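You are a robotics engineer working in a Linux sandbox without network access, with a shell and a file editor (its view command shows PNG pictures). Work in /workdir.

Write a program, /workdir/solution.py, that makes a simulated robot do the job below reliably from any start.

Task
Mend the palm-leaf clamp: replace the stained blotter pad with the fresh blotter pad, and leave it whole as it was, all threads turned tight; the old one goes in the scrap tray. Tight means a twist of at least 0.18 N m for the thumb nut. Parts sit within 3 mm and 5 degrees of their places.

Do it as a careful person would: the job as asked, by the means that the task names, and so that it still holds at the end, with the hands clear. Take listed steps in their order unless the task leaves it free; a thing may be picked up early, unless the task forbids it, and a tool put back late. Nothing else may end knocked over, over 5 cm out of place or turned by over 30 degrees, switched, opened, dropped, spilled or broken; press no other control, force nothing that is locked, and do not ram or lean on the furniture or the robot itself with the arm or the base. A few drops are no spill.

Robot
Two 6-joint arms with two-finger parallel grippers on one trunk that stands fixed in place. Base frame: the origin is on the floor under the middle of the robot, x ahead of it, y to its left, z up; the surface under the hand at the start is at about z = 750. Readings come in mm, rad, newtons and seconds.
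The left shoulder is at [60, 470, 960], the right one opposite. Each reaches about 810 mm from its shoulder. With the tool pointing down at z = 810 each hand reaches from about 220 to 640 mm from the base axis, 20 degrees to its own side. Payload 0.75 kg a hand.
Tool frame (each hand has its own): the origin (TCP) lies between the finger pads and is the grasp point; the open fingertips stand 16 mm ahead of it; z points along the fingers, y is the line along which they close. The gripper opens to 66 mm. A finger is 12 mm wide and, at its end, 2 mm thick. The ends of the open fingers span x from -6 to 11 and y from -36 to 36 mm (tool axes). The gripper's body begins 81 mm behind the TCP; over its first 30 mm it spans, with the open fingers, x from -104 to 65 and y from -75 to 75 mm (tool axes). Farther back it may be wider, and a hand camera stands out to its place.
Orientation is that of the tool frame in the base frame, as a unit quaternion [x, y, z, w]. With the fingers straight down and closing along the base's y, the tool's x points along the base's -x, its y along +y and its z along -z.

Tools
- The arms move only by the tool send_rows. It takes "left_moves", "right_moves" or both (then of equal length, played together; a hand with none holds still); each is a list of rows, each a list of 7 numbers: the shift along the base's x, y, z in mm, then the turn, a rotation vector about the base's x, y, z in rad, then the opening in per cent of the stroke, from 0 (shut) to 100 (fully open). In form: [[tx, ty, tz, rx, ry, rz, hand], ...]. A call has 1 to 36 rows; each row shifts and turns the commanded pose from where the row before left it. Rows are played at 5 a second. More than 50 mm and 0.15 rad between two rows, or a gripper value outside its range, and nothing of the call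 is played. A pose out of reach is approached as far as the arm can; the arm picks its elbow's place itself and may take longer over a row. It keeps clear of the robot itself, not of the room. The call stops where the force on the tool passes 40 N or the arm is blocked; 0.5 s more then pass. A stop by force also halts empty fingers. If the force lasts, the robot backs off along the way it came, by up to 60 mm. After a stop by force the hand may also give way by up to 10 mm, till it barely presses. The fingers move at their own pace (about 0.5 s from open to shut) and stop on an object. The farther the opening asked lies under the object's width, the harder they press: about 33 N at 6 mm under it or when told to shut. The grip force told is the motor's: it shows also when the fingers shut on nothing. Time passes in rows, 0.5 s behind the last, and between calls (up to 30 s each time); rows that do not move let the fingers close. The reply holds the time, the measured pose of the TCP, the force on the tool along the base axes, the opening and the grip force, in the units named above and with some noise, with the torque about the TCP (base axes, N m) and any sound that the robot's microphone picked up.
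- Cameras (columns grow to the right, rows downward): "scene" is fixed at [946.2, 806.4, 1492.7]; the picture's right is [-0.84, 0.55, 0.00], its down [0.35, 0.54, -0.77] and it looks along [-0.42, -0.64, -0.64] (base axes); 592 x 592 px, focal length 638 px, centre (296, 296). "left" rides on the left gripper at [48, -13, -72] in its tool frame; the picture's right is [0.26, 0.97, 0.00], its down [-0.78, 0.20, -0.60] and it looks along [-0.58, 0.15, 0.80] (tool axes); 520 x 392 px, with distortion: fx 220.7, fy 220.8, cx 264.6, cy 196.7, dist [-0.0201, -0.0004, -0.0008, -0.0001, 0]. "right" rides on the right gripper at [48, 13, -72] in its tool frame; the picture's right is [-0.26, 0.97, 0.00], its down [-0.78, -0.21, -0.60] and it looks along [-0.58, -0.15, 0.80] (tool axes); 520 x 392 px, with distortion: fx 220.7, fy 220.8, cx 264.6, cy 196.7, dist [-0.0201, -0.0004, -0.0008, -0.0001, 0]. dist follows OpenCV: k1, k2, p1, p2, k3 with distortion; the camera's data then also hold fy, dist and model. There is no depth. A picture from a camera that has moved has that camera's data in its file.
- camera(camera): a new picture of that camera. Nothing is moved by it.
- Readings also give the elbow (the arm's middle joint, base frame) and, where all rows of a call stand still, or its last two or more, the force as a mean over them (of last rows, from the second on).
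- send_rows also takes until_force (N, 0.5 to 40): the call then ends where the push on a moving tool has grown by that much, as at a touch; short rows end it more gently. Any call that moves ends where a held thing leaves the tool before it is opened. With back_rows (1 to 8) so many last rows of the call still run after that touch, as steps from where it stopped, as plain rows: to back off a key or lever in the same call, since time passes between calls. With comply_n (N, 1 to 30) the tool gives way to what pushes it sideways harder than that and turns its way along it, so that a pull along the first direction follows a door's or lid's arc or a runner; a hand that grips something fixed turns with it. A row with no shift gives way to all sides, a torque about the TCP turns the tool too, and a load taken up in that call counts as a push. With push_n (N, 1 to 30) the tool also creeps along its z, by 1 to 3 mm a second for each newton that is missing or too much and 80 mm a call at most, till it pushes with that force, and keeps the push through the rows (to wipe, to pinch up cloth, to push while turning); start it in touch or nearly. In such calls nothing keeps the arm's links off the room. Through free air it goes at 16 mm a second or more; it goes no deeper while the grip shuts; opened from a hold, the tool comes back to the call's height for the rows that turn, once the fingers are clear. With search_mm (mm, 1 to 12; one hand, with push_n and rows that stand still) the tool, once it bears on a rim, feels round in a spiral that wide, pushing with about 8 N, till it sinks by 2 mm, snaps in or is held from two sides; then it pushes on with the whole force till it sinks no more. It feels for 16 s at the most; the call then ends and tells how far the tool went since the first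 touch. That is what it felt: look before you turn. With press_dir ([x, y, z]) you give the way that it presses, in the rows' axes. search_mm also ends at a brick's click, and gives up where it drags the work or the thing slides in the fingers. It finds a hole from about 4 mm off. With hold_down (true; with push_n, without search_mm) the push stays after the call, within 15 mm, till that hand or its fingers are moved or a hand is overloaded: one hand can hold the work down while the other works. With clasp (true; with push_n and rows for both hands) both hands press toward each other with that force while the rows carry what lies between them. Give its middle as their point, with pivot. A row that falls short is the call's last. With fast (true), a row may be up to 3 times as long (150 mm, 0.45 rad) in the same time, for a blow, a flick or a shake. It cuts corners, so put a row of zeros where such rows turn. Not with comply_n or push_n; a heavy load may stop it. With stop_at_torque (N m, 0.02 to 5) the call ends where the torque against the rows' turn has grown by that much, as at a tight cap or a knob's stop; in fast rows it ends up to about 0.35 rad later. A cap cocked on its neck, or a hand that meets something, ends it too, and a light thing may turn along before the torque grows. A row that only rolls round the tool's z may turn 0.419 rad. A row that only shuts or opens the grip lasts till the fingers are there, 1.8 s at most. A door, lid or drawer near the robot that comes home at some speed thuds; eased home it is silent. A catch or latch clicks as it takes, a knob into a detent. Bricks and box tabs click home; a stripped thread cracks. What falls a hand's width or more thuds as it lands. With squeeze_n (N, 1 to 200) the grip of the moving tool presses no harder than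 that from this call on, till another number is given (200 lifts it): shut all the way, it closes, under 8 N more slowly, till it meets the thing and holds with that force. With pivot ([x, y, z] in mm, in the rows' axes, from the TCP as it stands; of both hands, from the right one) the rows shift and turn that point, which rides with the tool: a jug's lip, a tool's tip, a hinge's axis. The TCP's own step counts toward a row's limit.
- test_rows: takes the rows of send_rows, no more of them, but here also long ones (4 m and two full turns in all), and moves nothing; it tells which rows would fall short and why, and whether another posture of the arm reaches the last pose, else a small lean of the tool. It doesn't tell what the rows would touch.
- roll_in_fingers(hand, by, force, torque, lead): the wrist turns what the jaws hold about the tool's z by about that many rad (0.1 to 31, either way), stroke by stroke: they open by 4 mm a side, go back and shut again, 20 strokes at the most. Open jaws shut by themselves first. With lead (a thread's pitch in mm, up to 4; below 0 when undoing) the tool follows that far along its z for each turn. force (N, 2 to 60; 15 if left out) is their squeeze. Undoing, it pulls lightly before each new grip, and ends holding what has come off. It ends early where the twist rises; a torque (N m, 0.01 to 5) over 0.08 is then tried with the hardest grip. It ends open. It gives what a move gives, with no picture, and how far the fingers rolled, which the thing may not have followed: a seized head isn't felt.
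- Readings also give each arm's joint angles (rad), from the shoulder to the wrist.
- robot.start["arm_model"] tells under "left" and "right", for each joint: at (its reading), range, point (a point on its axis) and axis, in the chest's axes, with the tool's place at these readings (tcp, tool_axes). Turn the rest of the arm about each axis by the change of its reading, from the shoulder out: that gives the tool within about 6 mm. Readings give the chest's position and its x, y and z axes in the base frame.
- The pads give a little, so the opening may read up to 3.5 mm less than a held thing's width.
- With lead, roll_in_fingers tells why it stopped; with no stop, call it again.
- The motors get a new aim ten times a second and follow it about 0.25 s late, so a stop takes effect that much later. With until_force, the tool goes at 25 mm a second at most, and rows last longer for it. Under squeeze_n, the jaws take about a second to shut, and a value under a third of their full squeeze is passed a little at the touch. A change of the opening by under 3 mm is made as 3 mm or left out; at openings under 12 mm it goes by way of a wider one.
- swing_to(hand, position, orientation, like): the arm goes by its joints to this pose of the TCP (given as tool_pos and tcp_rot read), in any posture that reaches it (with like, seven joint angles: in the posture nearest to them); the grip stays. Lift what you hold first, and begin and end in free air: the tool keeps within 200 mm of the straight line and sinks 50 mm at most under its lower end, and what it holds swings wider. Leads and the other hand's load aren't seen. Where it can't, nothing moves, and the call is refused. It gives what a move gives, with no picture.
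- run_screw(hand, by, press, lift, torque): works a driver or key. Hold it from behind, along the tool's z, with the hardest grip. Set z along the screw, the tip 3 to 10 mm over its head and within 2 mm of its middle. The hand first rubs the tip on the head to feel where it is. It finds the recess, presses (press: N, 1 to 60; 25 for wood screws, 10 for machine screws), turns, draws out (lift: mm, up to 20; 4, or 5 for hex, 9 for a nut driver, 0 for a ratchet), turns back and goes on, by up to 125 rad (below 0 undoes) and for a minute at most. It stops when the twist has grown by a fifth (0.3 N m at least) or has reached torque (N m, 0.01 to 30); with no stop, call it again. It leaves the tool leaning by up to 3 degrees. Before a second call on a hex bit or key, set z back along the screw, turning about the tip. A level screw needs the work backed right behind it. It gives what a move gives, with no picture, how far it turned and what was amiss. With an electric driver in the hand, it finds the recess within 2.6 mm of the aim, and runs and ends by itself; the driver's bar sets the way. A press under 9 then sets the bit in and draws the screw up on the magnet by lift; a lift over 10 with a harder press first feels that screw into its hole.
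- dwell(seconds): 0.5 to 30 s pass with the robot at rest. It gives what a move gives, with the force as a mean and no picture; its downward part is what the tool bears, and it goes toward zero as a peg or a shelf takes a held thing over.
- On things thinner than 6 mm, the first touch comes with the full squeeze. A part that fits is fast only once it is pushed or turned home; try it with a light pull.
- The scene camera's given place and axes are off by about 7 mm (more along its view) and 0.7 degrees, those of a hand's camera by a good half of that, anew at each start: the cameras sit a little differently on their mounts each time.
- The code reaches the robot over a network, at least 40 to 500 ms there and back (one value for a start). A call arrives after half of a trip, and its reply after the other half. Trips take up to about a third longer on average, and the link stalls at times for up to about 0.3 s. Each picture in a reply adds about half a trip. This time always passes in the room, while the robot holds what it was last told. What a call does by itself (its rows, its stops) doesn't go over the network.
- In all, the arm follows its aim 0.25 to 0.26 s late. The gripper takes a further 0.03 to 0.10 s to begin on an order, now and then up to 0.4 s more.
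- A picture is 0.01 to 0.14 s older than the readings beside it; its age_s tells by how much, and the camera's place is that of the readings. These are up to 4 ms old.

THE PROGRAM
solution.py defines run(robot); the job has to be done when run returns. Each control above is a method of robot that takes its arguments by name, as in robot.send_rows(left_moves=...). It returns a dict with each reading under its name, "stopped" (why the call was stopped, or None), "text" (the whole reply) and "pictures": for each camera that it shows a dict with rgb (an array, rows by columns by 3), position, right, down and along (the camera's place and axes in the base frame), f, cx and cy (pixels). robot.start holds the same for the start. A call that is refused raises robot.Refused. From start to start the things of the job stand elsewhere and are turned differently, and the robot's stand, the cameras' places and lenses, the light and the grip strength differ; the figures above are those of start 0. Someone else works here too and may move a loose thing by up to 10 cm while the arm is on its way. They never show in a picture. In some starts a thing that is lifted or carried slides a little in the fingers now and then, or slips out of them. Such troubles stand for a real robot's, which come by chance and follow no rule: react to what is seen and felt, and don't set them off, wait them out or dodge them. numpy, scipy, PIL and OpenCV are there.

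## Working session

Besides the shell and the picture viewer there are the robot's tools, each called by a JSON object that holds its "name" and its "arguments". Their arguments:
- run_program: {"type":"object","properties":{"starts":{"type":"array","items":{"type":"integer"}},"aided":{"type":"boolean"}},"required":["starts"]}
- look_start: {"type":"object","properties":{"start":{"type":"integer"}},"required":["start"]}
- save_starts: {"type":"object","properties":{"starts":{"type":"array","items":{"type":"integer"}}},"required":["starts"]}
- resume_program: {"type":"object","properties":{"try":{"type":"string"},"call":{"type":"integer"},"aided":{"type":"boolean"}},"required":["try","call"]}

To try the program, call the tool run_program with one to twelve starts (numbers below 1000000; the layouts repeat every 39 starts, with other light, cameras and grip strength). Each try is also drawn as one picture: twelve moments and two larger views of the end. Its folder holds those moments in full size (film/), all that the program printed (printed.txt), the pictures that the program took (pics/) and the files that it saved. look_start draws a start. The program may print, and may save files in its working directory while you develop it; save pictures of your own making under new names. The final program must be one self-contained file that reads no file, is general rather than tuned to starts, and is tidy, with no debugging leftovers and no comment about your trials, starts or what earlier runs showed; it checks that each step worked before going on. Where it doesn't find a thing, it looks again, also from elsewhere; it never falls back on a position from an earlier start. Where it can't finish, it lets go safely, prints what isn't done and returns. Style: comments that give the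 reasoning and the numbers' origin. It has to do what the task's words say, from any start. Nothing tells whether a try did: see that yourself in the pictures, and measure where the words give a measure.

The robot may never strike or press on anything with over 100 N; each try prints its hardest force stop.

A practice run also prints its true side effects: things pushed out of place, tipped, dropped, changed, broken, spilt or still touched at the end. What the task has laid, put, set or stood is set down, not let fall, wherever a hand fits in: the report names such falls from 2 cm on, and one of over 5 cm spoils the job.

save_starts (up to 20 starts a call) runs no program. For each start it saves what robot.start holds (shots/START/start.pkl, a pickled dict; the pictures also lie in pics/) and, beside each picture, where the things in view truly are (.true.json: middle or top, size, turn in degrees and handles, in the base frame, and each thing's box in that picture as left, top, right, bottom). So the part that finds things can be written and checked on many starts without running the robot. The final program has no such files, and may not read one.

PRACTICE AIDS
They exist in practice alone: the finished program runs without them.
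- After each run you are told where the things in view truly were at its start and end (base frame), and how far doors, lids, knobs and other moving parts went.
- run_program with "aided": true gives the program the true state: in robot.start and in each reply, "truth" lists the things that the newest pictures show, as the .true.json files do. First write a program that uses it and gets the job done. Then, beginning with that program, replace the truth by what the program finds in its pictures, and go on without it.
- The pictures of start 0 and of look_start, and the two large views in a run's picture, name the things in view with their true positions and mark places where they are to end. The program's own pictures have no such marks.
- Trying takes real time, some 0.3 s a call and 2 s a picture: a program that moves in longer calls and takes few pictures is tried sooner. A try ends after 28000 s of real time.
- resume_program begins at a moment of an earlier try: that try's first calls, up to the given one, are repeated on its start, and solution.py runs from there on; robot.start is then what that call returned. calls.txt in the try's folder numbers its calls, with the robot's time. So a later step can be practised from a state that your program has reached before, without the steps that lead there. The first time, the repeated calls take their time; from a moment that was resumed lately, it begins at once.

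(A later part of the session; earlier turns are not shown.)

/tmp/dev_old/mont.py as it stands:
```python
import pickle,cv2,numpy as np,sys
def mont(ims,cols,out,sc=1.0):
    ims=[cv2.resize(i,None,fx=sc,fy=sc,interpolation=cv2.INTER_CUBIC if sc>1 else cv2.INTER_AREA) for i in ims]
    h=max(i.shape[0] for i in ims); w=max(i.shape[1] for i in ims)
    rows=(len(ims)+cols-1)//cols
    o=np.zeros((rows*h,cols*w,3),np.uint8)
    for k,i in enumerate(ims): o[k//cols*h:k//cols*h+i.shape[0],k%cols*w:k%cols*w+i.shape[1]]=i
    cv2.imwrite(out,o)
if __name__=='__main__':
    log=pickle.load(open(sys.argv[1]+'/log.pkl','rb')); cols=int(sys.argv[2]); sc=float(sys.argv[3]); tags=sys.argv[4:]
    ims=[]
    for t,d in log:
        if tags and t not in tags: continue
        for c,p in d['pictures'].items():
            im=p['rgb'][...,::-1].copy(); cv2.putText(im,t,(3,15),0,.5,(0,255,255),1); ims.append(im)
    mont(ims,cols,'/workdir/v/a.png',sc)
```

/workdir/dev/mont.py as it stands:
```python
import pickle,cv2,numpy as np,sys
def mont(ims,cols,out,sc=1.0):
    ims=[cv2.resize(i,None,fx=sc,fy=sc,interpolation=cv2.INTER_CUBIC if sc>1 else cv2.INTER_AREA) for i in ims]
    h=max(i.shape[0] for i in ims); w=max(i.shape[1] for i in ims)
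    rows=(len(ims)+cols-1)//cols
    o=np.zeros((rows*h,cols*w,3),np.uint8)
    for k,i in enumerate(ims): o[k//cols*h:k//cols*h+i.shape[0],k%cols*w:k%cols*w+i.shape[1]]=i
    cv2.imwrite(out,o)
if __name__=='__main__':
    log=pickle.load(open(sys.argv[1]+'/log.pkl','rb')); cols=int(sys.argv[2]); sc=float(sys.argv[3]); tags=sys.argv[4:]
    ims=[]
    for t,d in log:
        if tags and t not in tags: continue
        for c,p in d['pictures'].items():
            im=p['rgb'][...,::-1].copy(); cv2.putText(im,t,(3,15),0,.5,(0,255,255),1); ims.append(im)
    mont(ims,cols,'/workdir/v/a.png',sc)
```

```bash
cd /workdir; sed -n 421,800p dev/p4_job.py
```

```text
    def holes_height(self, arm):
        """Look at the held plate: how high its underside is at the higher of its holes, over the table."""
        arm.check_hold()
        return apply(inverse(self.clamp.pose) @ arm.held_pose(), [(-POST_AT, 0, 0), (POST_AT, 0, 0)])[:, 2].max()

    def put_on_posts(self, arm, plate):
        """Come down from just over the posts; the plate's height then tells whether they have gone in.
        A post that rubs tips the plate in the fingers till it wedges, so it is levelled stage by stage."""
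        def target(height, offset=(0, 0)):
            return self.placing(arm, self.clamp.at(*offset, height))

        seat = self.clamp.top()
        self.travel(arm, target(POST_TOP + 15))
        for offset in AIMS:
            if not arm.check_hold():
                raise Mishap(f"the {plate.name} isn't made out in the fingers")
            arm.aim(target(POST_TOP + 5, offset), 0.8)
            arm.come_down(target(POST_TOP + 5, offset), 11.0, touch=True)
            before, height = POST_TOP - 0.5, self.holes_height(arm)
            while seat + 2.5 < height < before - 2:
                arm.move(target(max(height - 13, seat - 2), offset), step=4.0, touch=True)
                before, height = height, self.holes_height(arm)
            if height < seat + 4:
                break
            arm.rise(POST_TOP + 18 - height, 5.0, touch=True)
        else:
            raise Mishap(f"the {plate.name} doesn't go onto the posts")
        arm.release(plate)
        self.clamp.plates.append(plate)
        self.clamp.place_parts()
        arm.withdraw()
        if not arm.locate(self.clamp):
            self.lost = plate
            raise Mishap(f"the {plate.name} isn't seen in its place")

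    # ---- nuts

    def turning(self, arm, nut):
        """The two headings between which the hand turns the nut, lower one first, and its lean.
        Upright it rolls by half turns.  At a far post it leans outward, which holds for a quarter turn."""
        point = self.clamp.at(nut.post, 0, POST_TOP + NUT_HEIGHT)[:3, 3]
        if arm.leaning(point, arm.heading, NUT_DEPTH, 0.0) is not None:
            return arm.heading - np.pi / 2, arm.heading + np.pi / 2, 0.0
        outward = np.arctan2(*(point - arm.shoulder)[1::-1])
        T = arm.leaning(point, outward + np.pi / 4, NUT_DEPTH, 0.6, EASY_REACH + 4)
        if T is None:
            raise Failure(f"the {nut.name} is out of reach")
        return outward - np.pi / 4, outward + np.pi / 4, np.arccos(-T[2, 2])

    def turn(self, arm, T, P, angle):
        """Turn the hand from the pose T about the axis of a nut at P."""
        count = int(abs(angle) / (0.4 if upright(T) else 0.13)) + 1
        arm.sweep([turned(T, P[:3, 3], a) for a in np.linspace(0, angle, count + 1)])

    def grip_nut(self, arm, nut, heading, lean):
        """With the open fingers beside the nut: a grip off its axis would drag the clamp about."""
        for _ in range(7):
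            self.see(arm, nut)
            G = nut.grasp(heading, lean)
            aside, above = arm.miss(G)
            if aside < 1.3 and abs(above) < 2.8:
                return arm.grip(nut)
            if aside > 9:
                break
            arm.come_down(G)
        raise Mishap(f"the fingers don't come to rest beside the {nut.name}")

    def approach_nut(self, arm, nut, heading, lean):
        def hover():
            if nut in self.placed and not self.has_room(arm, nut.grasp(heading, lean), nut):
                raise Mishap(f"the {nut.name} has moved to where the hand has no room")
            return raised(nut.grasp(heading, lean), 6)

        self.close_in(arm, nut, hover, 1.5)
        arm.come_down(hover(), 6)
        self.grip_nut(arm, nut, heading, lean)

    def stroke(self, arm, nut, start, end, lean):
        """Turn the gripped nut from one heading to the other."""
        self.turn(arm, nut.grasp(start, lean), nut.pose, end - start)
        if not arm.grips(nut):
            raise Mishap(f"the fingers have slid off the {nut.name}")
        nut.turns += (end - start) / (2 * np.pi)
        nut.rest = self.clamp.nut_height(nut)

    def new_grip(self, arm, nut, start, end, lean):
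        """Open, turn back from the end of a stroke to its start, and grip again."""
        arm.fingers(nut.width + 22)
        self.turn(arm, nut.grasp(end, lean), nut.pose, start - end)
        self.grip_nut(arm, nut, start, lean)

    def comes_off(self, arm):
        """Pull ever harder, by some 4 N a step: the soft arm rises only if no thread holds the nut."""
        before = arm.tool()
        for lead in np.arange(3, 20, 2):
            arm.move(raised(before, lead), touch=True)
            if arm.miss(before)[1] > 3.5:
                return True
            if arm.push() < -HELD_FAST:
                break
        arm.move(before, touch=True)
        arm.relax()
        return False

    def unscrew(self, arm, nut):
        """Turns beyond the thread's end do no harm, but a pull on a fast nut drags the clamp."""
        low, high, lean = self.turning(arm, nut)
        self.clamp.place_parts()
        self.approach_nut(arm, nut, low, lean)
        due = max(THREAD_TURNS, nut.turns) + 0.49
        for _ in range(int((THREAD_TURNS + 4) * 2 * np.pi / (high - low))):
            self.stroke(arm, nut, low, high, lean)
            if nut.turns > due:
                before = arm.tool()
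                if self.comes_off(arm):
                    nut.pose = arm.tool() @ inverse(before) @ nut.pose
                    return self.lift(arm, nut)
                due = nut.turns + 0.99
            self.new_grip(arm, nut, low, high, lean)
        raise Mishap(f"the {nut.name} doesn't come off")

    def take_nut(self, arm, nut, lean=None):
        """Take a loose nut, with this lean if one is given, from whichever side has room.  One that has
        toppled is taken across its axis, with the lean from which the hand can tip it up farthest."""
        ways = [(share * arm.heading, slant if lean is None else lean) for share, slant in NUT_GRASPS]
        axis = nut.pose[:3, 2]
        if axis[2] < 0.95:
            toward = np.arctan2(axis[1], axis[0]) if axis[2] > -0.95 else arm.heading
            half_turns = np.round((arm.heading - toward) / np.pi)
            tip = np.arccos(axis[2]) * (-1) ** half_turns
            best = np.clip(np.mean(LEANS) - tip / 2, *LEANS)
            slants = sorted(np.r_[best, -0.3, 0.0, 0.25, 0.45], key=lambda slant: abs(slant - best))
            ways = [(toward + np.pi * half_turns, slant) for slant in slants] + ways
        for way in ways:
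            if self.has_room(arm, nut.grasp(*way), nut):
                self.approach_nut(arm, nut, *way)
                return self.lift(arm, nut)
        self.lost = nut         # so it is looked at anew, and moved to a better place
        raise Mishap(f"the hand can't get at the {nut.name}")

    def stand_up(self, nut):
        """Bring a fallen nut upright onto a free spot.  Tipped to within 39 degrees, it drops onto its
        collar; from upside down that takes two goes, by way of its rim."""
        for _ in range(6):
            arm, stood = self.nearest(nut.pose[:3, 3]), nut.pose[2, 2] > 0.95
            self.take_nut(arm, nut)
            self.put_aside(arm)
            if arm.locate(nut, 30) and stood and nut.pose[2, 2] > 0.95:
                nut.askew, nut.rest, nut.pose = False, TABLE, flat(*nut.pose[:2, 3], TABLE, 0.0)
                return
        raise Mishap(f"the {nut.name} doesn't stand up")

    def start_thread(self, arm, nut):
        """Take the nut to its post, press it on lightly and turn it, till a pull shows that the thread has it."""
        low, high, lean = self.turning(arm, nut)

        def over_post():
            return nut.grasp(high, lean, self.clamp.at(nut.post, 0, POST_TOP + 5))

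        error = self.sight_posts(arm, over_post)
        self.take_nut(arm, nut, lean)
        arm.error = error
        for offset in AIMS:
            self.travel(arm, raised(over_post(), 15))
            if not arm.check_hold():
                raise Mishap(f"the {nut.name} isn't made out in the fingers")
            P = self.clamp.at(nut.post + offset[0], offset[1], POST_TOP + 5)
            T = pose(p=(P - over_post() @ arm.hold)[:3, 3]) @ over_post()
            arm.aim(T, 0.9)
            arm.come_down(T, 8.5, touch=True)
            self.turn(arm, raised(T, -8.5), P, low - high)
            if not self.comes_off(arm):
                break
        else:
            raise Mishap(f"the {nut.name} doesn't take its thread")
        arm.held = None
        nut.turns = THREAD_TURNS - (high - low) / (2 * np.pi)
        self.clamp.nuts.append(nut)
        self.clamp.place_parts()
        self.new_grip(arm, nut, high, low, lean)

    def tighten(self, arm, nut):
        """Run the gripped nut down by quarter turns.  What the wrist reads while it runs freely is
        friction; what it reads beyond that is the twist, which is brought up in ever shorter steps
        till two readings agree, or till it grows no more because the fingers slip."""
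        low, high, lean = self.turning(arm, nut)
        readings, most = [], 0.0
        for _ in range(int((THREAD_TURNS + 3) * 2 * np.pi / (high - low))):
            heading, twists = high, [0.0, 0.0]
            while heading > low + 1e-3:
                step = (TIGHT - most) / SEAT_STIFFNESS * (2 if nut.turns > 0.7 else 1)
                step = min(np.clip(step, 0.15, np.pi / 2), heading - low)
                self.stroke(arm, nut, heading, heading - step, lean)
                heading -= step
                readings.append(arm.torque())
                twists.append(readings[-1] - (np.median(readings[:12]) if len(readings) > 8 else WRIST_FRICTION))
                most = max(*twists[-2:], 0.7 * most)
                if min(twists[-2:]) > TIGHT or TIGHT_ENOUGH < twists[-3] > twists[-1] - 0.015:
                    return
            self.new_grip(arm, nut, high, low, lean)
        raise Mishap(f"the {nut.name} doesn't get tight")

    # ---- the steps; each begins with empty hands and goes on from wherever a mishap has left things

    def take_nut_off(self, nut):
        if nut in self.clamp.nuts:
            arm = self.nearest(nut.pose[:3, 3])
            self.unscrew(arm, nut)
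            self.put_aside(arm)
        elif nut.askew:
            self.stand_up(nut)

    def pile_up(self, plate):
        self.bring_near(self.worker, plate)
        self.take_plate(self.worker, plate)
        top = self.pile[-1] if self.pile else None
        self.set_down(self.worker, raised(top.pose, top.height) if top else self.pile_spot(plate))
        self.pile.append(plate)

    def in_tray(self, plate):
        corners = apply(inverse(self.tray.pose) @ plate.pose, plate.corners())
        return np.all(np.abs(corners) < (TRAY[0] / 2, TRAY[1] / 2, TRAY[2]))

    def scrap(self, plate):
        if not self.in_tray(plate):
            arm = self.nearest(self.tray.pose[:3, 3])
            self.bring_near(arm, plate)
            self.take_plate(arm, plate)
            self.set_down(arm, pose(p=(0, 0, TRAY_FLOOR)), self.tray)
        if not self.in_tray(plate):
            raise Mishap(f"the {plate.name} doesn't lie in the tray")

    def put_plate_on(self, plate):
        arm = self.worker
        if plate not in self.clamp.plates:
            self.bring_near(arm, plate)
            error = self.sight_posts(arm, lambda: self.plate_grasp(arm, plate, self.clamp.at(0, 0, POST_TOP + 5)))
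            self.take_plate(arm, plate)
            arm.error = error
            self.put_on_posts(arm, plate)

    def put_nut_on(self, nut):
        arm = self.nearest(self.clamp.at(nut.post, 0, 0)[:3, 3])
        if nut.askew or nut.turns >= THREAD_TURNS:      # it may have fallen, even onto its post
            self.take_nut_off(nut)
        if nut in self.clamp.nuts:
            self.approach_nut(arm, nut, *self.turning(arm, nut)[1:])
        else:
            self.start_thread(arm, nut)
        self.tighten(arm, nut)
        arm.release(nut)
        nut.turns = 0.0
        self.see(arm, nut)
        if nut.pose[2, 3] > self.clamp.nut_height(nut) + 2.5:
            nut.turns = (nut.pose[2, 3] - self.clamp.nut_height(nut)) / PITCH
            self.take_nut_off(nut)
            raise Mishap(f"the {nut.name} jammed before it was down")
        arm.withdraw()

    def finish(self):
        """Turning the nuts makes the clamp creep over the table.  Seen from the same pose as at first, that
        shows to half a mm.  It is drawn back one end at a time, which takes too little force to tip it."""
        origin, station, error = self.origin
        for count in range(5, -1, -1):
            self.travel(self.worker, station)
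            self.worker.error = error
            self.see(self.worker, self.clamp)
            self.clamp.place_parts()
            shifts = {nut: apply(origin - self.clamp.pose, (nut.post, 0, 0)) * (1, 1, 0) for nut in self.nuts}
            nut = max(shifts, key=lambda nut: np.linalg.norm(shifts[nut]))
            if np.linalg.norm(shifts[nut]) < 2.0 or not count:
                break
            arm = self.nearest(nut.pose[:3, 3])
            self.approach_nut(arm, nut, *self.turning(arm, nut)[1:])
            arm.slide(shifts[nut])
            arm.release(nut)
            arm.withdraw()
        self.park(self.active)

    # ---- mishaps

    def look_round(self, things):
        """Look for the things round where they were: from where the hand is, and then from two sides
        of the first one.  Gives those that aren't seen."""
        arm, (x, y) = self.active, things[0].pose[:2, 3]
        x = np.clip(x - 60, STAND[0] + 70, self.clamp.pose[0, 3] - 110)
        for station in (None, (70 * arm.side, arm.heading), (0, 0.0)):
            if things and station:
                self.travel(arm, hand_pose((x, y + station[0], TABLE + 200), station[1]))
            things = [thing for thing in things if not arm.locate(thing, 130, np.pi / 2 if thing.askew else 0.3)]
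        return things

    def find_again(self, thing):
        """A part that has fallen onto its posts is left there.  Elsewhere it may have pushed others about;
        one that it hides is looked for when its turn comes."""
        if isinstance(thing, (Plate, Nut)):
            self.strike_off(thing)
            thing.askew = True
        self.lost = thing
        if self.look_round([thing]):
            arm = self.nearest(thing.pose[:3, 3])
            self.search(thing, [arm, self.other(arm)])
        self.lost = None
        P = inverse(self.clamp.pose) @ thing.pose
        if isinstance(thing, Nut) and P[2, 2] > 0.97 and np.hypot(P[0, 3] - thing.post, P[1, 3]) < 7:
            thing.askew = False
            self.clamp.nuts.append(thing)
        elif isinstance(thing, Plate) and P[2, 2] > 0.999 and np.all(np.abs(P[:3, 3] - self.clamp.top() * UP) < (9, 9, 5)):
            thing.askew = False
            self.clamp.plates.append(thing)
        elif thing.askew:
            others = [other for other in self.nuts + self.pile[-1:] if other in self.placed
                      and np.all(np.abs(other.middle() - thing.middle())[:2] < (120, (thing.length + other.length) / 2 + 60))]
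            self.placed.append(thing)
            for other in others and self.look_round(others):
                if isinstance(other, Nut):
                    other.askew = True
                    self.look_round([other])
        self.clamp.place_parts()

    def empty_hands(self):
        arm = self.active
        arm.fingers(arm.opening)        # gives the fingers time to shut on nothing
        if arm.held and arm.grips(arm.held):
            self.shunned.append(arm.held_pose()[:2, 3])
            arm.rise(30, 5.0, touch=True)
            self.put_aside(arm)
        else:
            if arm.held:
                arm.held.pose, self.lost, arm.held = arm.held_pose(), arm.held, None
            arm.fingers(STROKE)
            arm.rise(60)

    def recover(self):
        """Get back to empty hands, with every thing's place known."""
        lost = self.lost
        if lost and self.active.held:       # the mark that a load was bound for
            self.lost = None
        self.empty_hands()
        for thing in {self.lost, lost} - {None}:
            self.find_again(thing)

    def give_up(self):
        """Put down what is held, on a free spot or else where the hand stands, and take the hand away."""
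        arm = self.active
        for way_out in (self.empty_hands, lambda: arm.held and self.lower(arm), lambda: self.park(arm)):
            try:
                way_out()
            except (Failure, *self.mishaps) as trouble:
                print(f"On the way out: {trouble}.")

    @staticmethod
    def lower(arm):
        while arm.held_pose()[2, 3] > TABLE + 3 and arm.push() < BLOCKED:
            arm.rise(-8, touch=True)
        arm.release(arm.held)
        arm.withdraw()

    def attempt(self, step, *things):
        for count in range(TRIES):
            try:
                if count:
                    self.recover()
                return step(*things)
            except self.mishaps as mishap:
                print(f"Trying again: {mishap}.")
        raise Failure(f"{TRIES} tries weren't enough")

    def work(self):
        try:
            while self.steps:
                self.attempt(*self.steps[0][1:])
                self.steps.pop(0)
        except Failure as failure:
            print(f"Giving up: {failure}.  Not done: " + "; ".join(step[0] for step in self.steps) + ".")
            self.give_up()


def run(robot):
    Job(robot).work()
```

```bash
cd /workdir; cat dev/hooks.py; cat dev/lg.sh; cat dev/build.sh; ls runs | tail -15
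```

```text
# ======== DEV HOOKS
import pickle as _pk, copy as _cp, time as _tm, os as _os, traceback as _tb
np.set_printoptions(precision=2,suppress=True,linewidth=250)
_LOG=[]; _LAG=[]; _S=dict(truth=None,n=0,match=[],job=None,pic=None,f=None,extra=0)
_bp=print
def _d(*a):
    if _S['f'] is None: _S['f']=open('dbg.txt','w')
    _bp(*a,file=_S['f'],flush=True)
def print(*a):
    _d('!!!',f"#{_S['n']}",*a); _bp(f"#{_S['n']}",*[str(x).replace('Trying again: ','').replace('arm was stopped (stopped in row','row')[:85] for x in a])
_NAMES={'clamp':'clamp bed','stained pad':'stained blotter pad','fresh pad':'fresh blotter pad','top pad':'blotter pad','pale bundle':'pale leaf bundle','board':'clamp board','scrap tray':'scrap tray','left nut':'thumb nut','right nut':'thumb nut'}
class _Rob:
    def __init__(s,r): s.r=r; s.start=r.start; s.Refused=r.Refused
    def __getattr__(s,n):
        def f(**k):
            d=getattr(s.r,n)(**k); _S['n']+=1
            if n=='camera':
                _S['truth']=d.get('truth'); p=dict(d['pictures'][k['camera']]); p['rgb']=cv2.imencode('.png',p['rgb'])[1]; _S['pic']=p
            else: _S['t']=d.get('t')
            if d.get('stopped'): _d('   STOP',_S['n'],d['stopped'][:90])
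            for l in d.get('text','').split('\n'):
                if 'sound' in l or 'heard' in l: _d('   SOUND',_S['n'],l[:200])
            return d
        return f
def _true(thing,near=None):
    c=[t for t in _S['truth'] or [] if t['name']==_NAMES.get(thing.name) and 'centre' in t]
    if not c: return None
    if near is not None: c.sort(key=lambda t:np.linalg.norm(np.array(t['centre'])-near))
    return c[0]
def _tt(thing,near):
    t=_true(thing,near); return '' if t is None else f"true {t['centre']} {t['yaw']} {t['tilt']}"
_match=match
def match(view,thing,place,x,prior,expected=None):
    r=_match(view,thing,place,x,prior,expected); _S['match'].append((round(float(r[2]),2),int(r[0]@prior@r[0]))); return r
_locate=Arm.locate
def locate(self,thing,radius=15.,turn=.12,still=False,view=None,around=None):
    view=view or self.view(); _S['match']=[]; st=_pk.dumps((self,thing)); t0=_tm.process_time()
    ok=_locate(self,thing,radius,turn,still,view,around)
    _LOG.append(dict(kind='locate',n=_S['n'],pic=_S['pic'],state=st,args=(radius,turn,still),around=around,ok=ok,truth=_S['truth'],gap=view.gap,joints=view.joints,pose=thing.pose))
    P=thing.pose
    _d(f"  #{_S['n']} see {self.name[0]} {thing.name}",'still' if still else '','askew' if thing.askew else '',sorted(_S['match'])[::-1][:2],'OK' if ok else 'FAIL',
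      *([] if P is None else [P[:3,3].round(1),round(np.degrees(yaw_of(P)),1)]),_tt(thing,None if P is None else P[:3,3]),'err',np.degrees(self.error).round(2),f'{_tm.process_time()-t0:.1f}s')
    return ok
Arm.locate=locate
_check=Arm.check_hold
def check_hold(self):
    _S['match']=[]; st=_pk.dumps((self,self.held)); H=self.hold; ok=None
    try:
        ok=_check(self); return ok
    finally:
        _LOG.append(dict(kind='hold',n=_S['n'],pic=_S['pic'],state=st,truth=_S['truth'],gap=self.gap(),joints=self.read_joints(),hold=self.hold))
        x=untwist(inverse(H)@self.hold); P=self.held_pose(); c=apply(P,(0,0,self.held.height/2))
        _d(f"  #{_S['n']} hold {self.held.name}",_S['match'],'OK' if ok else 'FAIL','gap',self.gap(),'moved',x[:3].round(1),np.degrees(x[3:]).round(1),'at',c.round(1),'tilt',np.degrees(P[:2,2]).round(1),_tt(self.held,c))
Arm.check_hold=check_hold
_fo=Arm.follow
def follow(self,path,noise=None,settle=False):
    j0=self.read_joints(); num=self.lag.numbers.copy(); d0=self.drag.copy()
    try: _fo(self,path,noise,settle)
    finally:
        _LAG.append(dict(n=_S['n'],arm=self.name,start=j0,path=np.array(path)-self.error,end=self.read_joints(),cmd=self.read_joints(self.command),noise=noise,settle=settle,drag=self.drag.copy(),drag0=d0,F=self.reply[self.name+'_ft_force'],
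            num=num,lever=self.lever(path[-1]),held=self.held and self.held.name,adrift=self.adrift))
        T=self.forward(path[-1]); R=self.tool()
        _d(f"     #{_S['n']} {'down' if settle else 'move'}{'' if noise else '*'}",self.name[0],T[:3,3].round(0),'miss',(R[:3,3]-T[:3,3]).round(1),np.degrees(rotvec(R[:3,:3]@T[:3,:3].T)).round(1),'F',self.reply[self.name+'_ft_force'],'r',int(self.stretch(T)))
Arm.follow=follow
_sw=Arm.sweep
def sweep(self,poses):
    _sw(self,poses); T=self.tool()
    _d(f"     #{_S['n']} sweep",(T[:3,3]-poses[-1][:3,3]).round(1),np.degrees(rotvec(T[:3,:3]@poses[-1][:3,:3].T)).round(1),'F',self.reply[self.name+'_ft_force'],'Mz',self.reply[self.name+'_moment'][2],'gap',self.gap())
Arm.sweep=sweep
_gr=Arm.grip
def grip(self,thing):
    b=self.tool()[:3,3]
    try: _gr(self,thing)
    finally: _d(f"     #{_S['n']} grip",thing.name,'gap',self.gap(),'force',self.reply[self.name+'_grip_force'],'moved',(self.tool()[:3,3]-b).round(1))
Arm.grip=grip
def _gs(self):
    d=dict(self.__dict__); d.pop('robot',None); d['reply']={k:v for k,v in d['reply'].items() if k not in('pictures','truth','text','arm_model')}; return d
Arm.__getstate__=_gs
Job.__getstate__=lambda s:{k:v for k,v in s.__dict__.items() if k not in('robot','mishaps')}
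def _wrap(name):
    f=getattr(Job,name)
    def g(self,*a,**k):
        _d(f"#{_S['n']} t={_S.get('t')} {name}",[getattr(x,'name','') for x in a if hasattr(x,'name')])
        if name=='recover': _pk.dump((self,_S['n'],True),open(f"ck_{_S['n']}.pkl",'wb'))
        r=f(self,*a,**k)
        if name=='survey': cv2.imwrite('map.png',cv2.resize((255*self.blocked).astype('u1'),None,fx=4,fy=4,interpolation=0))
        if name=='find_again': _d('   TRUTH',[(t['name'],t['centre'],t['yaw'],t['tilt']) for t in _S['truth'] or [] if 'centre' in t])
        return r
    g.__name__=name; setattr(Job,name,g)
for _n in 'pull_clear look_round stand_up survey search calibrate take_plate set_down sight_posts put_on_posts unscrew start_thread tighten take_nut recover find_again empty_hands give_up'.split():
    if hasattr(Job,_n): _wrap(_n)
_att=Job.attempt
def attempt(self,step,*things):
    _d(f"=== #{_S['n']} t={_S.get('t')} STEP",self.steps[0][0]); _pk.dump((self,_S['n'],False),open(f"ck_{_S['n']}.pkl",'wb')); _att(self,step,*things)
Job.attempt=attempt
_co=Job.comes_off
def comes_off(self,arm):
    b=arm.tool()[:3,3]; r=_co(self,arm); _d('     pull',r,(arm.tool()[:3,3]-b).round(1),'grip',arm.reply[arm.name+'_grip_force']); return r
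Job.comes_off=comes_off
_op=on_posts
def on_posts(view,camera,clamp):
    P=_op(view,camera,clamp); _d('     posts',(untwist(inverse(clamp.pose)@P)[[0,1,5]]*[1,1,57.3]).round(2),P[:2,3].round(1),round(np.degrees(yaw_of(P)),2)); return P
_sl=Arm.slide
def slide(self,shift):
    b=self.tool()[:3,3]; _d('     slide',shift); _sl(self,shift); _d('     slid',self.tool()[:3,3]-b)
Arm.slide=slide
_CK=None
def _run(robot,orig=run):
    if _CK is None: return orig(robot)
    import base64,zlib
    job,_S['n'],rec=_pk.loads(zlib.decompress(base64.b64decode(_CK)))
    job.robot=robot; job.mishaps=(Mishap,robot.Refused,ValueError)
    for a in job.arms: a.robot=robot
    _patch(job)
    if rec:
        step,*things=job.steps[0][1:]; first=[1]
        def again(*things):
            if first: first.pop(); raise Mishap('resumed')
            return step(*things)
        name=job.steps[0][0]; _att(job,again,*things) if _S.get('safe',0) else None
        if not _S.get('safe',0):
            try: _att(job,again,*things)
            except Failure as f: print('FAILURE',f); return job.give_up()
        job.steps.pop(0)
    job.work()
def _patch(job): pass
def run(robot):
    import sys,types
    m=types.ModuleType('sol'); m.__dict__.update(globals()); sys.modules['sol']=m
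    for c in (Arm,Thing,Tray,Plate,Nut,Clamp,Job,View,Lag): c.__module__='sol'
    try: _run(_Rob(robot))
    except Exception:
        _d(_tb.format_exc()); _bp(_tb.format_exc()[-500:])
    finally: _pk.dump(_LOG,open('log.pkl','wb')); _pk.dump(_LAG,open('lag.pkl','wb')); _d('END',_S.get('t'),_tm.process_time()); _bp('END',_S.get('t'))
Job.look_over=Job.finish
#!/bin/bash
# lg.sh RUN FROM TO [width]: the log between two calls, shortened
awk -v a=$2 -v b=$3 '{ if (match($0,/#[0-9]+/)) n=substr($0,RSTART+1,RLENGTH-1)+0; if (n>=a && n<=b) print }' /workdir/runs/$1/dbg.txt | sed -E 's/\[(\([^]]{0,24}\))[^]]{20,}\]/[\1..]/; s/ err \[.*//; s/  +/ /g; s/\[ /[/g; s/TRUTH.*/TRUTH/' | grep -av -E ' (recover|empty_hands|look_round) \[\]' | cut -c1-${4:-150}
#!/bin/bash
cd /workdir
cat dev/p1_geo.py dev/p2_vis.py dev/p3_arm.py dev/p4_job.py > dev/sol.py
if [ "$1" = final ]; then cp dev/sol.py solution.py; else cat dev/sol.py dev/hooks.py $1 > solution.py; fi
python -c "import ast;ast.parse(open('solution.py').read())"
029_start61
029_start68
029_start69
030_start40
030_start41
030_start48
030_start49
030_start50
030_start69
030_start71
030_start73
030_start76
030_start77
030_start82
030_start89
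```

```bash
cd /workdir; cat dev/rq.py; cat dev/t7.py; cat dev/mv.py; cat dev/tq.py; cat dev/ed.py
```

```text
"""rq.py cols scale RUN:n,n,nc ... : overlays from several runs"""
import sys; sys.path.insert(0,'/workdir/dev')
from rp import *
ims=[]
for spec in sys.argv[3:]:
    run,ns=spec.split(':'); log={e['n']:e for e in load(run)}
    for n in ns.split(','):
        arm,thing,view,ok,P=replay(log[int(n.rstrip('c'))]); print(run,n,thing.name,ok,[m[2:] for m in M],getattr(sol,'DBG',[])[-1:])
        Ts=[(max(M,key=lambda m:m[2])[1],(0,255,0) if ok else (0,0,255))] if M else []
        im=draw(view,thing,Ts,colour=n.endswith('c')); cv2.putText(im,run[4:]+' '+n,(5,30),0,1,(0,255,255),2); ims.append(im)
mont(ims,int(sys.argv[1]),'/workdir/v/a.png',float(sys.argv[2])/2)
"""replay of the askew sightings against the truth"""
import sys,time; sys.path.insert(0,'/workdir/dev')
from rp import *
NAMES={'stained pad':'stained blotter pad','fresh pad':'fresh blotter pad','top pad':'blotter pad','pale bundle':'pale leaf bundle','board':'clamp board','left nut':'thumb nut','right nut':'thumb nut'}
for d in sorted(sum((glob.glob('/workdir/runs/'+a+'*') for a in sys.argv[1:]),[])):
    run=d.split('/')[-1]; out=[]
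    for e in load(run):
        if e['kind']!='locate' or not pickle.loads(e['state'])[1].askew: continue
        t0=time.process_time(); arm,thing,view,ok,P=replay(e)
        tr=[t for t in e['truth'] or [] if t['name']==NAMES[thing.name] and 'centre' in t]
        def off(P):
            c=apply(P,thing.height/2*UP); t=min(tr,key=lambda t:np.linalg.norm(c-t['centre'])) if tr else None
            if t is None: return 'X'
            dd=c-t['centre']; tilt=np.degrees(np.arccos(P[2,2]))
            return 'g' if np.hypot(*dd[:2])<22 and abs(dd[2])<5 and min(abs(tilt-t['tilt']),abs(180-tilt-t['tilt']) if isinstance(thing,Plate) else 99)<12 else 'B'
        print(run,e['n'],thing.name.replace(' ','_'),'old',off(e['pose']) if e['ok'] else '-','new',off(P) if ok else '-','raw',max([m[2] for m in M]+[0]),'r',e['args'][0],f't {time.process_time()-t0:.1f}',flush=True)
"""mv.py RUNPREFIX name...: calls at which the named things truly moved (aided runs)."""
import sys,glob,pickle,re,numpy as np
sys.path.insert(0,'/workdir/dev')
for d in sorted(glob.glob(f'/workdir/runs/{sys.argv[1]}*')):
    L=pickle.load(open(d+'/log.pkl','rb')); steps=[(int(m[1]),m[2]) for l in open(d+'/dbg.txt') for m in [re.match(r'(?:=== )?#(\d+) t=\S+ (.*)',l)] if m]
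    for name in sys.argv[2:]:
        last=None; out=[]
        for e in L:
            for t in e['truth'] or []:
                if t['name']==name and 'centre' in t:
                    p=np.array(t['centre'][:2])
                    if last is not None and np.abs(p-last[1]).max()>=(2 if name!='clamp bed' else 2):
                        s=[x for n,x in steps if n<e['n']][-1]
                        out.append(f"#{last[0]}-{e['n']} {p-last[1]} {s[:34]}"); last=(e['n'],p)
                    elif last is None: last=(e['n'],p)
                    else: last=(e['n'],last[1])
        print(d[-11:],name,' | '.join(out))
"""tq.py RUNPREFIX: last torque readings of each tightening, and the nut's true turn from its start on the thread (aided)."""
import sys,glob,re
for f in sorted(glob.glob(f'/workdir/runs/{sys.argv[1]}*/dbg.txt')):
    t=open(f).read()
    for part in t.split('STEP ')[1:]:
        if not part.startswith('screw'): continue
        head,_,tail=part.rpartition(' tighten ')
        y0=re.findall(r'hold \w+ nut.*true \[.*\] (\S+) \d+',head); y1=re.findall(r'see . \w+ nut.*true \[.*\] (\S+) \d+ err',tail)
        m=[float(a) for a,g in re.findall(r'sweep.*Mz (\S+) gap (\S+)',tail) if float(g)<30]
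        s=sorted(m[:12])[len(m[:12])//2] if m else 0
        print(f.split('/')[-2],part[10:15],len(m),'base',s,'last',m[-6:],'beyond 5 turns',(float(y0[-1])-float(y1[-1]))%360 if y0 and y1 else '')
g,v,r,j='dev/p1_geo.py','dev/p2_vis.py','dev/p3_arm.py','dev/p4_job.py'
def sub(f,a,b):
    s=open(f).read(); assert s.count(a)==1,(f,a[:80],s.count(a)); open(f,'w').write(s.replace(a,b))
def cut(f,a,z,b):
    """replace from the start of a up to (not including) z"""
    s=open(f).read(); assert s.count(a)==1,(f,a[:80],s.count(a)); i=s.index(a); k=s.index(z,i+1); open(f,'w').write(s[:i]+b+s[k:])
```

```bash
cd /workdir; for s in 40 50 76 77 89 41; do echo "== $s"; awk '/STEP set the clamp/{p=1} p' runs/030_start$s/dbg.txt | grep -a -E 'see . clamp|slid|!!!' | sed -E 's/ err \[.*//; s/  +/ /g' | cut -c1-150; grep -a -m4 'see . clamp' runs/030_start$s/dbg.txt | sed -E 's/ err \[.*//; s/  +/ /g' | tail -2| cut -c1-150; done; cat dev/rp.py
```

```text
== 40
 #769 see l clamp [(1.0, 0)] OK [454. 115.3 750. ] 88.5 true [456.0, 118.0, 797.0] -91.0 0
 slide [ 6.38 -1.17 -0. ]
 slid [ 9.43 -0.64 2.04]
 #789 see l clamp [(1.0, 0)] OK [454.4 114.4 750. ] 88.5 true [456.0, 117.0, 797.0] -91.0 0
 slide [ 6. -0.22 -0. ]
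 slid [ 8.34 -0.44 2.03]
 #810 see l clamp [(1.0, 0)] OK [454.1 114.9 750. ] 88.6 true [457.0, 117.0, 797.0] -91.0 0
 slide [ 6.21 -0.74 -0. ]
 slid [ 9.74 -0.74 2.23]
 #829 see l clamp [(1.0, 0)] OK [454.1 114.6 750. ] 88.5 true [457.0, 117.0, 797.0] -91.0 0
 slide [ 6.22 -0.49 -0. ]
 slid [ 6.85 -0.75 1.83]
 #850 see l clamp [(1.0, 0)] OK [454.3 114.6 750. ] 88.6 true [457.0, 117.0, 797.0] -91.0 0
 slide [ 6.01 -0.47 -0. ]
 slid [ 8.94 -0.35 1.93]
 #870 see l clamp [(1.0, 0)] OK [454.4 114.3 750. ] 88.6 true [457.0, 117.0, 797.0] -91.0 0
 #18 see l clamp still [(1.0, 0)] OK [459.2 114.3 750. ] 90.5 true [460.0, 115.0, 797.0] -90.0 0
 #20 see l clamp still [(1.0, 1)] OK [458.8 114.2 750. ] 89.9 true [460.0, 115.0, 797.0] -90.0 0
== 50
 #784 see l clamp [(1.0, 0)] OK [509.2 170.1 750. ] 89.5 true [507.0, 167.0, 797.0] -90.0 0
 slide [ 3.82 -2.95 -0. ]
 slid [ 5.65 -0.29 1.36]
 #803 see l clamp [(1.0, 0)] OK [508.9 170.1 750. ] 89.5 true [507.0, 167.0, 797.0] -90.0 0
 slide [ 4.04 -2.94 -0. ]
 slid [ 5.75 -0.48 1.34]
 #820 see l clamp [(1.0, 0)] OK [509.4 170.2 750. ] 89.5 true [507.0, 167.0, 797.0] -90.0 0
 slide [ 3.58 -2.99 -0. ]
 slid [ 5.56 -0.41 1.58]
 #841 see l clamp [(1.0, 0)] OK [509.5 169.9 750. ] 89.4 true [507.0, 167.0, 797.0] -90.0 0
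 slide [ 3.42 -2.76 -0. ]
 slid [ 5.46 -0.21 1.18]
 #861 see l clamp [(1.0, 0)] OK [509.5 169.7 750. ] 89.4 true [507.0, 167.0, 797.0] -90.0 0
 slide [ 3.4 -2.55 -0. ]
 slid [ 4.85 -0.29 1.06]
 #882 see l clamp [(1.0, 0)] OK [510.1 169.8 750. ] 89.4 true [508.0, 167.0, 797.0] -90.0 0
 #18 see l clamp still [(1.0, 1)] OK [511.8 167.7 750. ] 89.5 true [510.0, 165.0, 797.0] -90.0 0
 #20 see l clamp still [(1.0, 0)] OK [512.8 167.2 750. ] 89.4 true [510.0, 165.0, 797.0] -90.0 0
== 76
 #820 see l clamp [(1.0, 0)] OK [514.4 116.6 750. ] 88.5 true [506.0, 118.0, 797.0] -91.0 0
 slide [ 5.72 -3.26 -0. ]
 slid [ 8.98 -0.87 1.98]
 #839 see l clamp [(0.99, 0)] OK [514.6 116.7 750. ] 88.5 true [506.0, 118.0, 797.0] -91.0 0
 slide [ 5.44 -3.31 -0. ]
 slid [ 7.94 -0.88 1.57]
 #859 see l clamp [(1.0, 0)] OK [514.9 116.4 750. ] 88.5 true [507.0, 118.0, 797.0] -91.0 0
 slide [ 5.15 -3.08 -0. ]
 slid [ 8.39 -1.01 1.67]
 #877 see l clamp [(1.0, 0)] OK [514.8 116.2 750. ] 88.6 true [507.0, 118.0, 797.0] -91.0 0
 slide [ 5.16 -2.86 -0. ]
 slid [ 6.25 -0.74 1.45]
 #898 see l clamp [(1.0, 0)] OK [514.8 116.3 750. ] 88.6 true [507.0, 118.0, 797.0] -91.0 0
 slide [ 5.17 -2.98 -0. ]
 slid [ 7.25 -0.98 1.94]
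 #916 see l clamp [(1.0, 0)] OK [515.2 116. 750. ] 88.6 true [507.0, 118.0, 797.0] -91.0 0
 #18 see l clamp still [(0.98, 5)] OK [517.7 113.5 750. ] 89.4 true [510.0, 115.0, 797.0] -90.0 0
 #20 see l clamp still [(1.0, 0)] OK [518.3 113.4 750. ] 90.1 true [510.0, 115.0, 797.0] -90.0 0
== 77
 #812 see l clamp [(1.0, 0)] OK [454.8 62.9 750. ] 90.7 true [457.0, 64.0, 797.0] -90.0 0
 slide [ 2.07 1.52 -0. ]
 slid [ 1.59 0.15 -0.04]
 #837 see l clamp [(1.0, 0)] OK [454.9 62.5 750. ] 90.6 true [457.0, 64.0, 797.0] -90.0 0
 slide [ 1.91 1.89 -0. ]
 slid [0.79 0.06 0.05]
 #862 see l clamp [(1.0, 0)] OK [455. 62.2 750. ] 90.6 true [457.0, 64.0, 797.0] -90.0 0
 slide [ 1.83 2.24 -0. ]
 slid [ 0.3 0.27 -0.17]
 #885 see l clamp [(1.0, 0)] OK [455.2 62.3 750. ] 90.6 true [457.0, 64.0, 797.0] -90.0 0
 slide [ 1.61 2.11 -0. ]
 slid [ 0.11 0.47 -0.28]
 #908 see l clamp [(1.0, 0)] OK [454.8 63.1 750. ] 90.6 true [457.0, 64.0, 797.0] -90.0 0
 slide [ 2. 1.36 -0. ]
 slid [ 0.39 0.26 -0.15]
 #931 see l clamp [(1.0, 0)] OK [455.2 62.4 750. ] 90.6 true [457.0, 64.0, 797.0] -90.0 0
 #18 see l clamp still [(0.99, 0)] OK [456.7 63.6 750. ] 90.4 true [460.0, 65.0, 797.0] -90.0 0
 #20 see l clamp still [(1.0, 0)] OK [456.7 64.4 750. ] 90.5 true [460.0, 65.0, 797.0] -90.0 0
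== 89
 #1177 see l clamp [(1.0, 0)] OK [511.2 166.4 750. ] 88.5 true [508.0, 166.0, 797.0] -90.0 0
 slide [ 2.78 -0.11 0. ]
 slid [ 4.4 -0.83 1.12]
 #1195 see l clamp [(0.98, 0)] OK [511.5 166. 750. ] 88.5 true [508.0, 166.0, 797.0] -90.0 0
 slide [2.42 0.35 0. ]
 slid [ 4.09 -0.62 0.82]
 #1214 see l clamp [(1.0, 0)] OK [511.4 166. 750. ] 88.5 true [508.0, 166.0, 797.0] -90.0 0
 slide [2.55 0.3 0. ]
 slid [ 2.74 -0.39 -0.17]
 #1237 see l clamp [(1.0, 0)] OK [511.7 165.8 750. ] 88.5 true [508.0, 166.0, 797.0] -90.0 0
 slide [2.15 0.51 0. ]
 slid [ 1.23 -0.67 -0.11]
 #1260 see l clamp [(1.0, 0)] OK [511.7 166. 750. ] 88.5 true [508.0, 166.0, 797.0] -90.0 0
 slide [2.2 0.37 0. ]
 slid [ 2.36 -0.3 0.32]
 #1283 see l clamp [(1.0, 0)] OK [511.6 166. 750. ] 88.6 true [508.0, 166.0, 797.0] -90.0 0
 #18 see l clamp still [(1.0, 1)] OK [512.3 166.9 750. ] 89.4 true [510.0, 165.0, 797.0] -90.0 0
 #20 see l clamp still [(1.0, 0)] OK [513.3 166.3 750. ] 89.1 true [510.0, 165.0, 797.0] -90.0 0
== 41
 #808 see l clamp [(1.0, 0)] OK [508.1 113.5 750. ] 89.8 true [508.0, 116.0, 797.0] -90.0 0
 slide [2.29 1.16 0. ]
 slid [ 0.99 -0.17 -0.45]
 #831 see l clamp [(1.0, 0)] OK [508.4 113.6 750. ] 89.8 true [508.0, 116.0, 797.0] -90.0 0
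 slide [1.92 1.08 0. ]
 slid [ 0.9 -0.16 0.25]
 #854 see l clamp [(1.0, 0)] OK [508.2 114. 750. ] 89.8 true [508.0, 116.0, 797.0] -90.0 0
 slide [2.04 0.75 0. ]
 slid [ 2. -0.16 0.15]
 #877 see l clamp [(1.0, 0)] OK [508.3 113.4 750. ] 89.9 true [509.0, 116.0, 797.0] -90.0 0
 slide [1.97 1.27 0. ]
 slid [ 0.8 -0.16 -0.15]
 #900 see l clamp [(1.0, 0)] OK [508.6 113.3 750. ] 89.9 true [509.0, 115.0, 797.0] -90.0 0
 slide [1.64 1.39 0. ]
 slid [ 0.68 0.01 -0.15]
 #923 see l clamp [(1.0, 0)] OK [508.6 113.1 750. ] 89.9 true [509.0, 115.0, 797.0] -90.0 0
 #18 see l clamp still [(1.0, 7)] OK [510.6 117.8 750. ] 92.3 true [510.0, 115.0, 797.0] -90.0 0
 #20 see l clamp still [(1.0, 4)] OK [510.1 114.7 750. ] 90.0 true [510.0, 115.0, 797.0] -90.0 0
"""Replay of logged sightings with the present dev/sol.py.  rp.py RUN cols scale n1 n2 ... (no n: all, text only)"""
import sys,glob,pickle,cv2,numpy as np
sys.path.insert(0,'/workdir/dev')
import sol
from sol import *
from mont import mont
np.set_printoptions(precision=2,suppress=True,linewidth=200)
def load(run):
    d=sorted(glob.glob('/workdir/runs/'+run+'*'))[0]; log=pickle.load(open(d+'/log.pkl','rb')); Job.look_over=Job.finish
    if run[:3]<'030':      # older logs don't hold the things round about: take those of the next recovery
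        cks=sorted(int(f.split('_')[-1][:-4]) for f in glob.glob(d+'/ck_*.pkl')); J={}
        for e in log:
            n=max([c for c in cks if c<=e['n']]); J[n]=J.get(n) or pickle.load(open(f'{d}/ck_{n}.pkl','rb'))[0]; job=J[n]
            name=pickle.loads(e['state'])[1].name; cl=job.clamp
            e['placed']=[t for t in [cl,job.tray]+job.loose if t.name!=name]
    return log
def picture(e):
    p=dict(e['pic']); p['rgb']=cv2.imdecode(p['rgb'],1); return p
def setup(e):
    arm,thing=pickle.loads(e['state'])
    if isinstance(thing,Nut): thing.colour='gold'
    if not hasattr(arm,'placed'): arm.placed=e.get('placed',[])
    view=View(picture(e),e['joints'],e['gap'])
    for side in (-1, 1):
        view.cover(apply(inverse(arm.mount), (FINGER_HULL + (0, view.gap / 2, 0)) * (1, side, 1)))
    return arm,thing,view
M=[]
_m=sol.match
def match(view,thing,place,x,prior,*a,**k):
    r=_m(view,thing,place,x,prior,*a,**k); M.append((place(x),place(r[0]),round(float(r[2]),2),int(r[0]@prior@r[0]))); return r
sol.match=match
def draw(view,thing,Ts,k=2,colour=False):
    im=view.rgb[...,::-1].astype('u1')
    if colour: im=cv2.cvtColor((255*view.colour(thing.face()[0])).astype('u1'),8)
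    im=cv2.resize(im,None,fx=k,fy=k,interpolation=cv2.INTER_CUBIC)
    for T,c in Ts:
        eye=inverse(T)[:3,3]; p=thing.shape(eye).seen_from(eye)[0]; p=apply(T,p); p=p[view.shows(p)]
        for u in (view.project(p)+.5)*k-.5: cv2.circle(im,tuple((u*4).round().astype(int)),3,c,-1,cv2.LINE_AA,2)
    return im
def replay(e):
    arm,thing,view=setup(e); M.clear()
    if e['kind']=='locate':
        ok=arm.locate(thing,*e['args'],view=view,around=e['around']); P=thing.pose
    else:
        arm.view=lambda:view
        try: ok=arm.check_hold()
        except Mishap: ok=False
        P=arm.held_pose()
    return arm,thing,view,ok,P
if __name__=='__main__':
    log=load(sys.argv[1]); want=[a for a in sys.argv[4:]]; ims=[]
    for e in log:
        if want and str(e['n']) not in want and str(e['n'])+'c' not in want: continue
        arm,thing,view,ok,P=replay(e)
        print(e['n'],e['kind'],thing.name,ok,[m[2:] for m in M],*([] if P is None else [P[:3,3].round(1),round(np.degrees(yaw_of(P)),1)]))
        if want:
            Ts=[(max(M,key=lambda m:m[2])[1],(0,255,0) if ok else (0,0,255))] if M else []
            if ok and thing.name=='clamp' and thing.bare_posts():
                P2=on_posts(view,arm.camera(view),thing); print('   posts',untwist(inverse(thing.pose)@P2)[[0,1,5]]*[1,1,57.3],P2[:2,3]); Ts=[(inverse(arm.camera(view))@P2,(0,255,0))]
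            im=draw(view,thing,Ts); cv2.putText(im,str(e['n']),(5,30),0,1,(0,255,255),2); ims.append(im)
            if str(e['n'])+'c' in want: ims.append(draw(view,thing,Ts,colour=True))
    if want: mont(ims,int(sys.argv[2]),'/workdir/v/a.png',float(sys.argv[3])/2)
```

```bash
cd /workdir; python dev/tq.py 030; python dev/mv.py 030 'clamp bed' | cut -c1-600
```

```text
030_start40 left  23 base 0.01 last [0.0, 0.06, 0.13, 0.28, 0.24, 0.27] beyond 5 turns 134.0
030_start40 right 24 base 0.05 last [0.05, 0.08, 0.29, 0.3, 0.31, 0.38] beyond 5 turns 132.0
030_start41 left  26 base 0.03 last [0.1, 0.05, 0.25, 0.24, 0.3, 0.29] beyond 5 turns 99.0
030_start41 right 27 base 0.09 last [0.23, 0.3, 0.3, 0.32, 0.4, 0.4] beyond 5 turns 145.0
030_start48 left  23 base 0.05 last [0.06, 0.11, 0.23, 0.27, 0.3, 0.3] beyond 5 turns 115.0
030_start48 right 26 base 0.07 last [0.18, 0.29, 0.28, 0.31, 0.43, 0.43] beyond 5 turns 148.0
030_start49 left  25 base 0.07 last [0.25, 0.26, 0.3, 0.3, 0.35, 0.4] beyond 5 turns 123.0
030_start49 right 23 base 0.06 last [0.05, 0.05, 0.18, 0.3, 0.33, 0.34] beyond 5 turns 132.0
030_start50 left  25 base 0.05 last [0.09, 0.09, 0.25, 0.28, 0.31, 0.33] beyond 5 turns 108.0
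030_start50 right 26 base 0.06 last [0.07, 0.19, 0.27, 0.3, 0.32, 0.41] beyond 5 turns 136.0
030_start69 left  25 base 0.04 last [0.0, -0.02, 0.09, 0.26, 0.31, 0.34] beyond 5 turns 103.0
030_start69 right 25 base 0.05 last [0.02, 0.07, 0.24, 0.23, 0.31, 0.35] beyond 5 turns 121.0
030_start73 left  23 base 0.06 last [0.03, 0.01, 0.08, 0.2, 0.32, 0.43] beyond 5 turns 125.0
030_start73 right 24 base 0.04 last [0.03, 0.07, 0.21, 0.28, 0.32, 0.3] beyond 5 turns 104.0
030_start76 left  28 base 0.04 last [0.09, 0.22, 0.25, 0.25, 0.33, 0.38] beyond 5 turns 115.0
030_start76 right 25 base 0.08 last [0.08, 0.07, 0.04, 0.14, 0.36, 0.36] beyond 5 turns 134.0
030_start77 left  25 base 0.04 last [0.16, 0.21, 0.26, 0.25, 0.33, 0.33] beyond 5 turns 114.0
030_start77 right 23 base 0.06 last [0.05, 0.06, 0.05, 0.15, 0.33, 0.34] beyond 5 turns 127.0
030_start82 left  24 base 0.04 last [0.02, 0.12, 0.2, 0.24, 0.29, 0.33] beyond 5 turns 122.0
030_start82 right 27 base 0.04 last [0.06, 0.22, 0.24, 0.28, 0.35, 0.4] beyond 5 turns 132.0
030_start89 left  23 base 0.05 last [0.07, 0.16, 0.17, 0.3, 0.35, 0.39] beyond 5 turns 
030_start89 right 25 base 0.04 last [0.05, 0.03, 0.04, 0.16, 0.32, 0.38] beyond 5 turns 174.0
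030_start40 clamp bed #628-639 [-3.  1.] take_nut ['left', 'right nut'] | #758-765 [-1.  2.] tighten ['left', 'right nut']
030_start41 clamp bed #573-587 [-2.  0.] take_nut ['left', 'left nut']
030_start48 clamp bed 
030_start49 clamp bed #449-458 [-2.  0.] take_nut ['left', 'left nut']
030_start50 clamp bed #542-552 [-2.  1.] take_nut ['left', 'left nut']
030_start69 clamp bed 
030_start71 clamp bed 
030_start73 clamp bed 
030_start76 clamp bed #686-697 [-2.  1.] take_nut ['left', 'right nut'] | #794-799 [-1.  2.] tighten ['left', 'right nut']
030_start77 clamp bed #676-689 [-3.  0.] take_nut ['left', 'right nut']
030_start82 clamp bed 
030_start89 clamp bed #1097-1102 [-2.  1.] tighten ['left', 'right nut']
```

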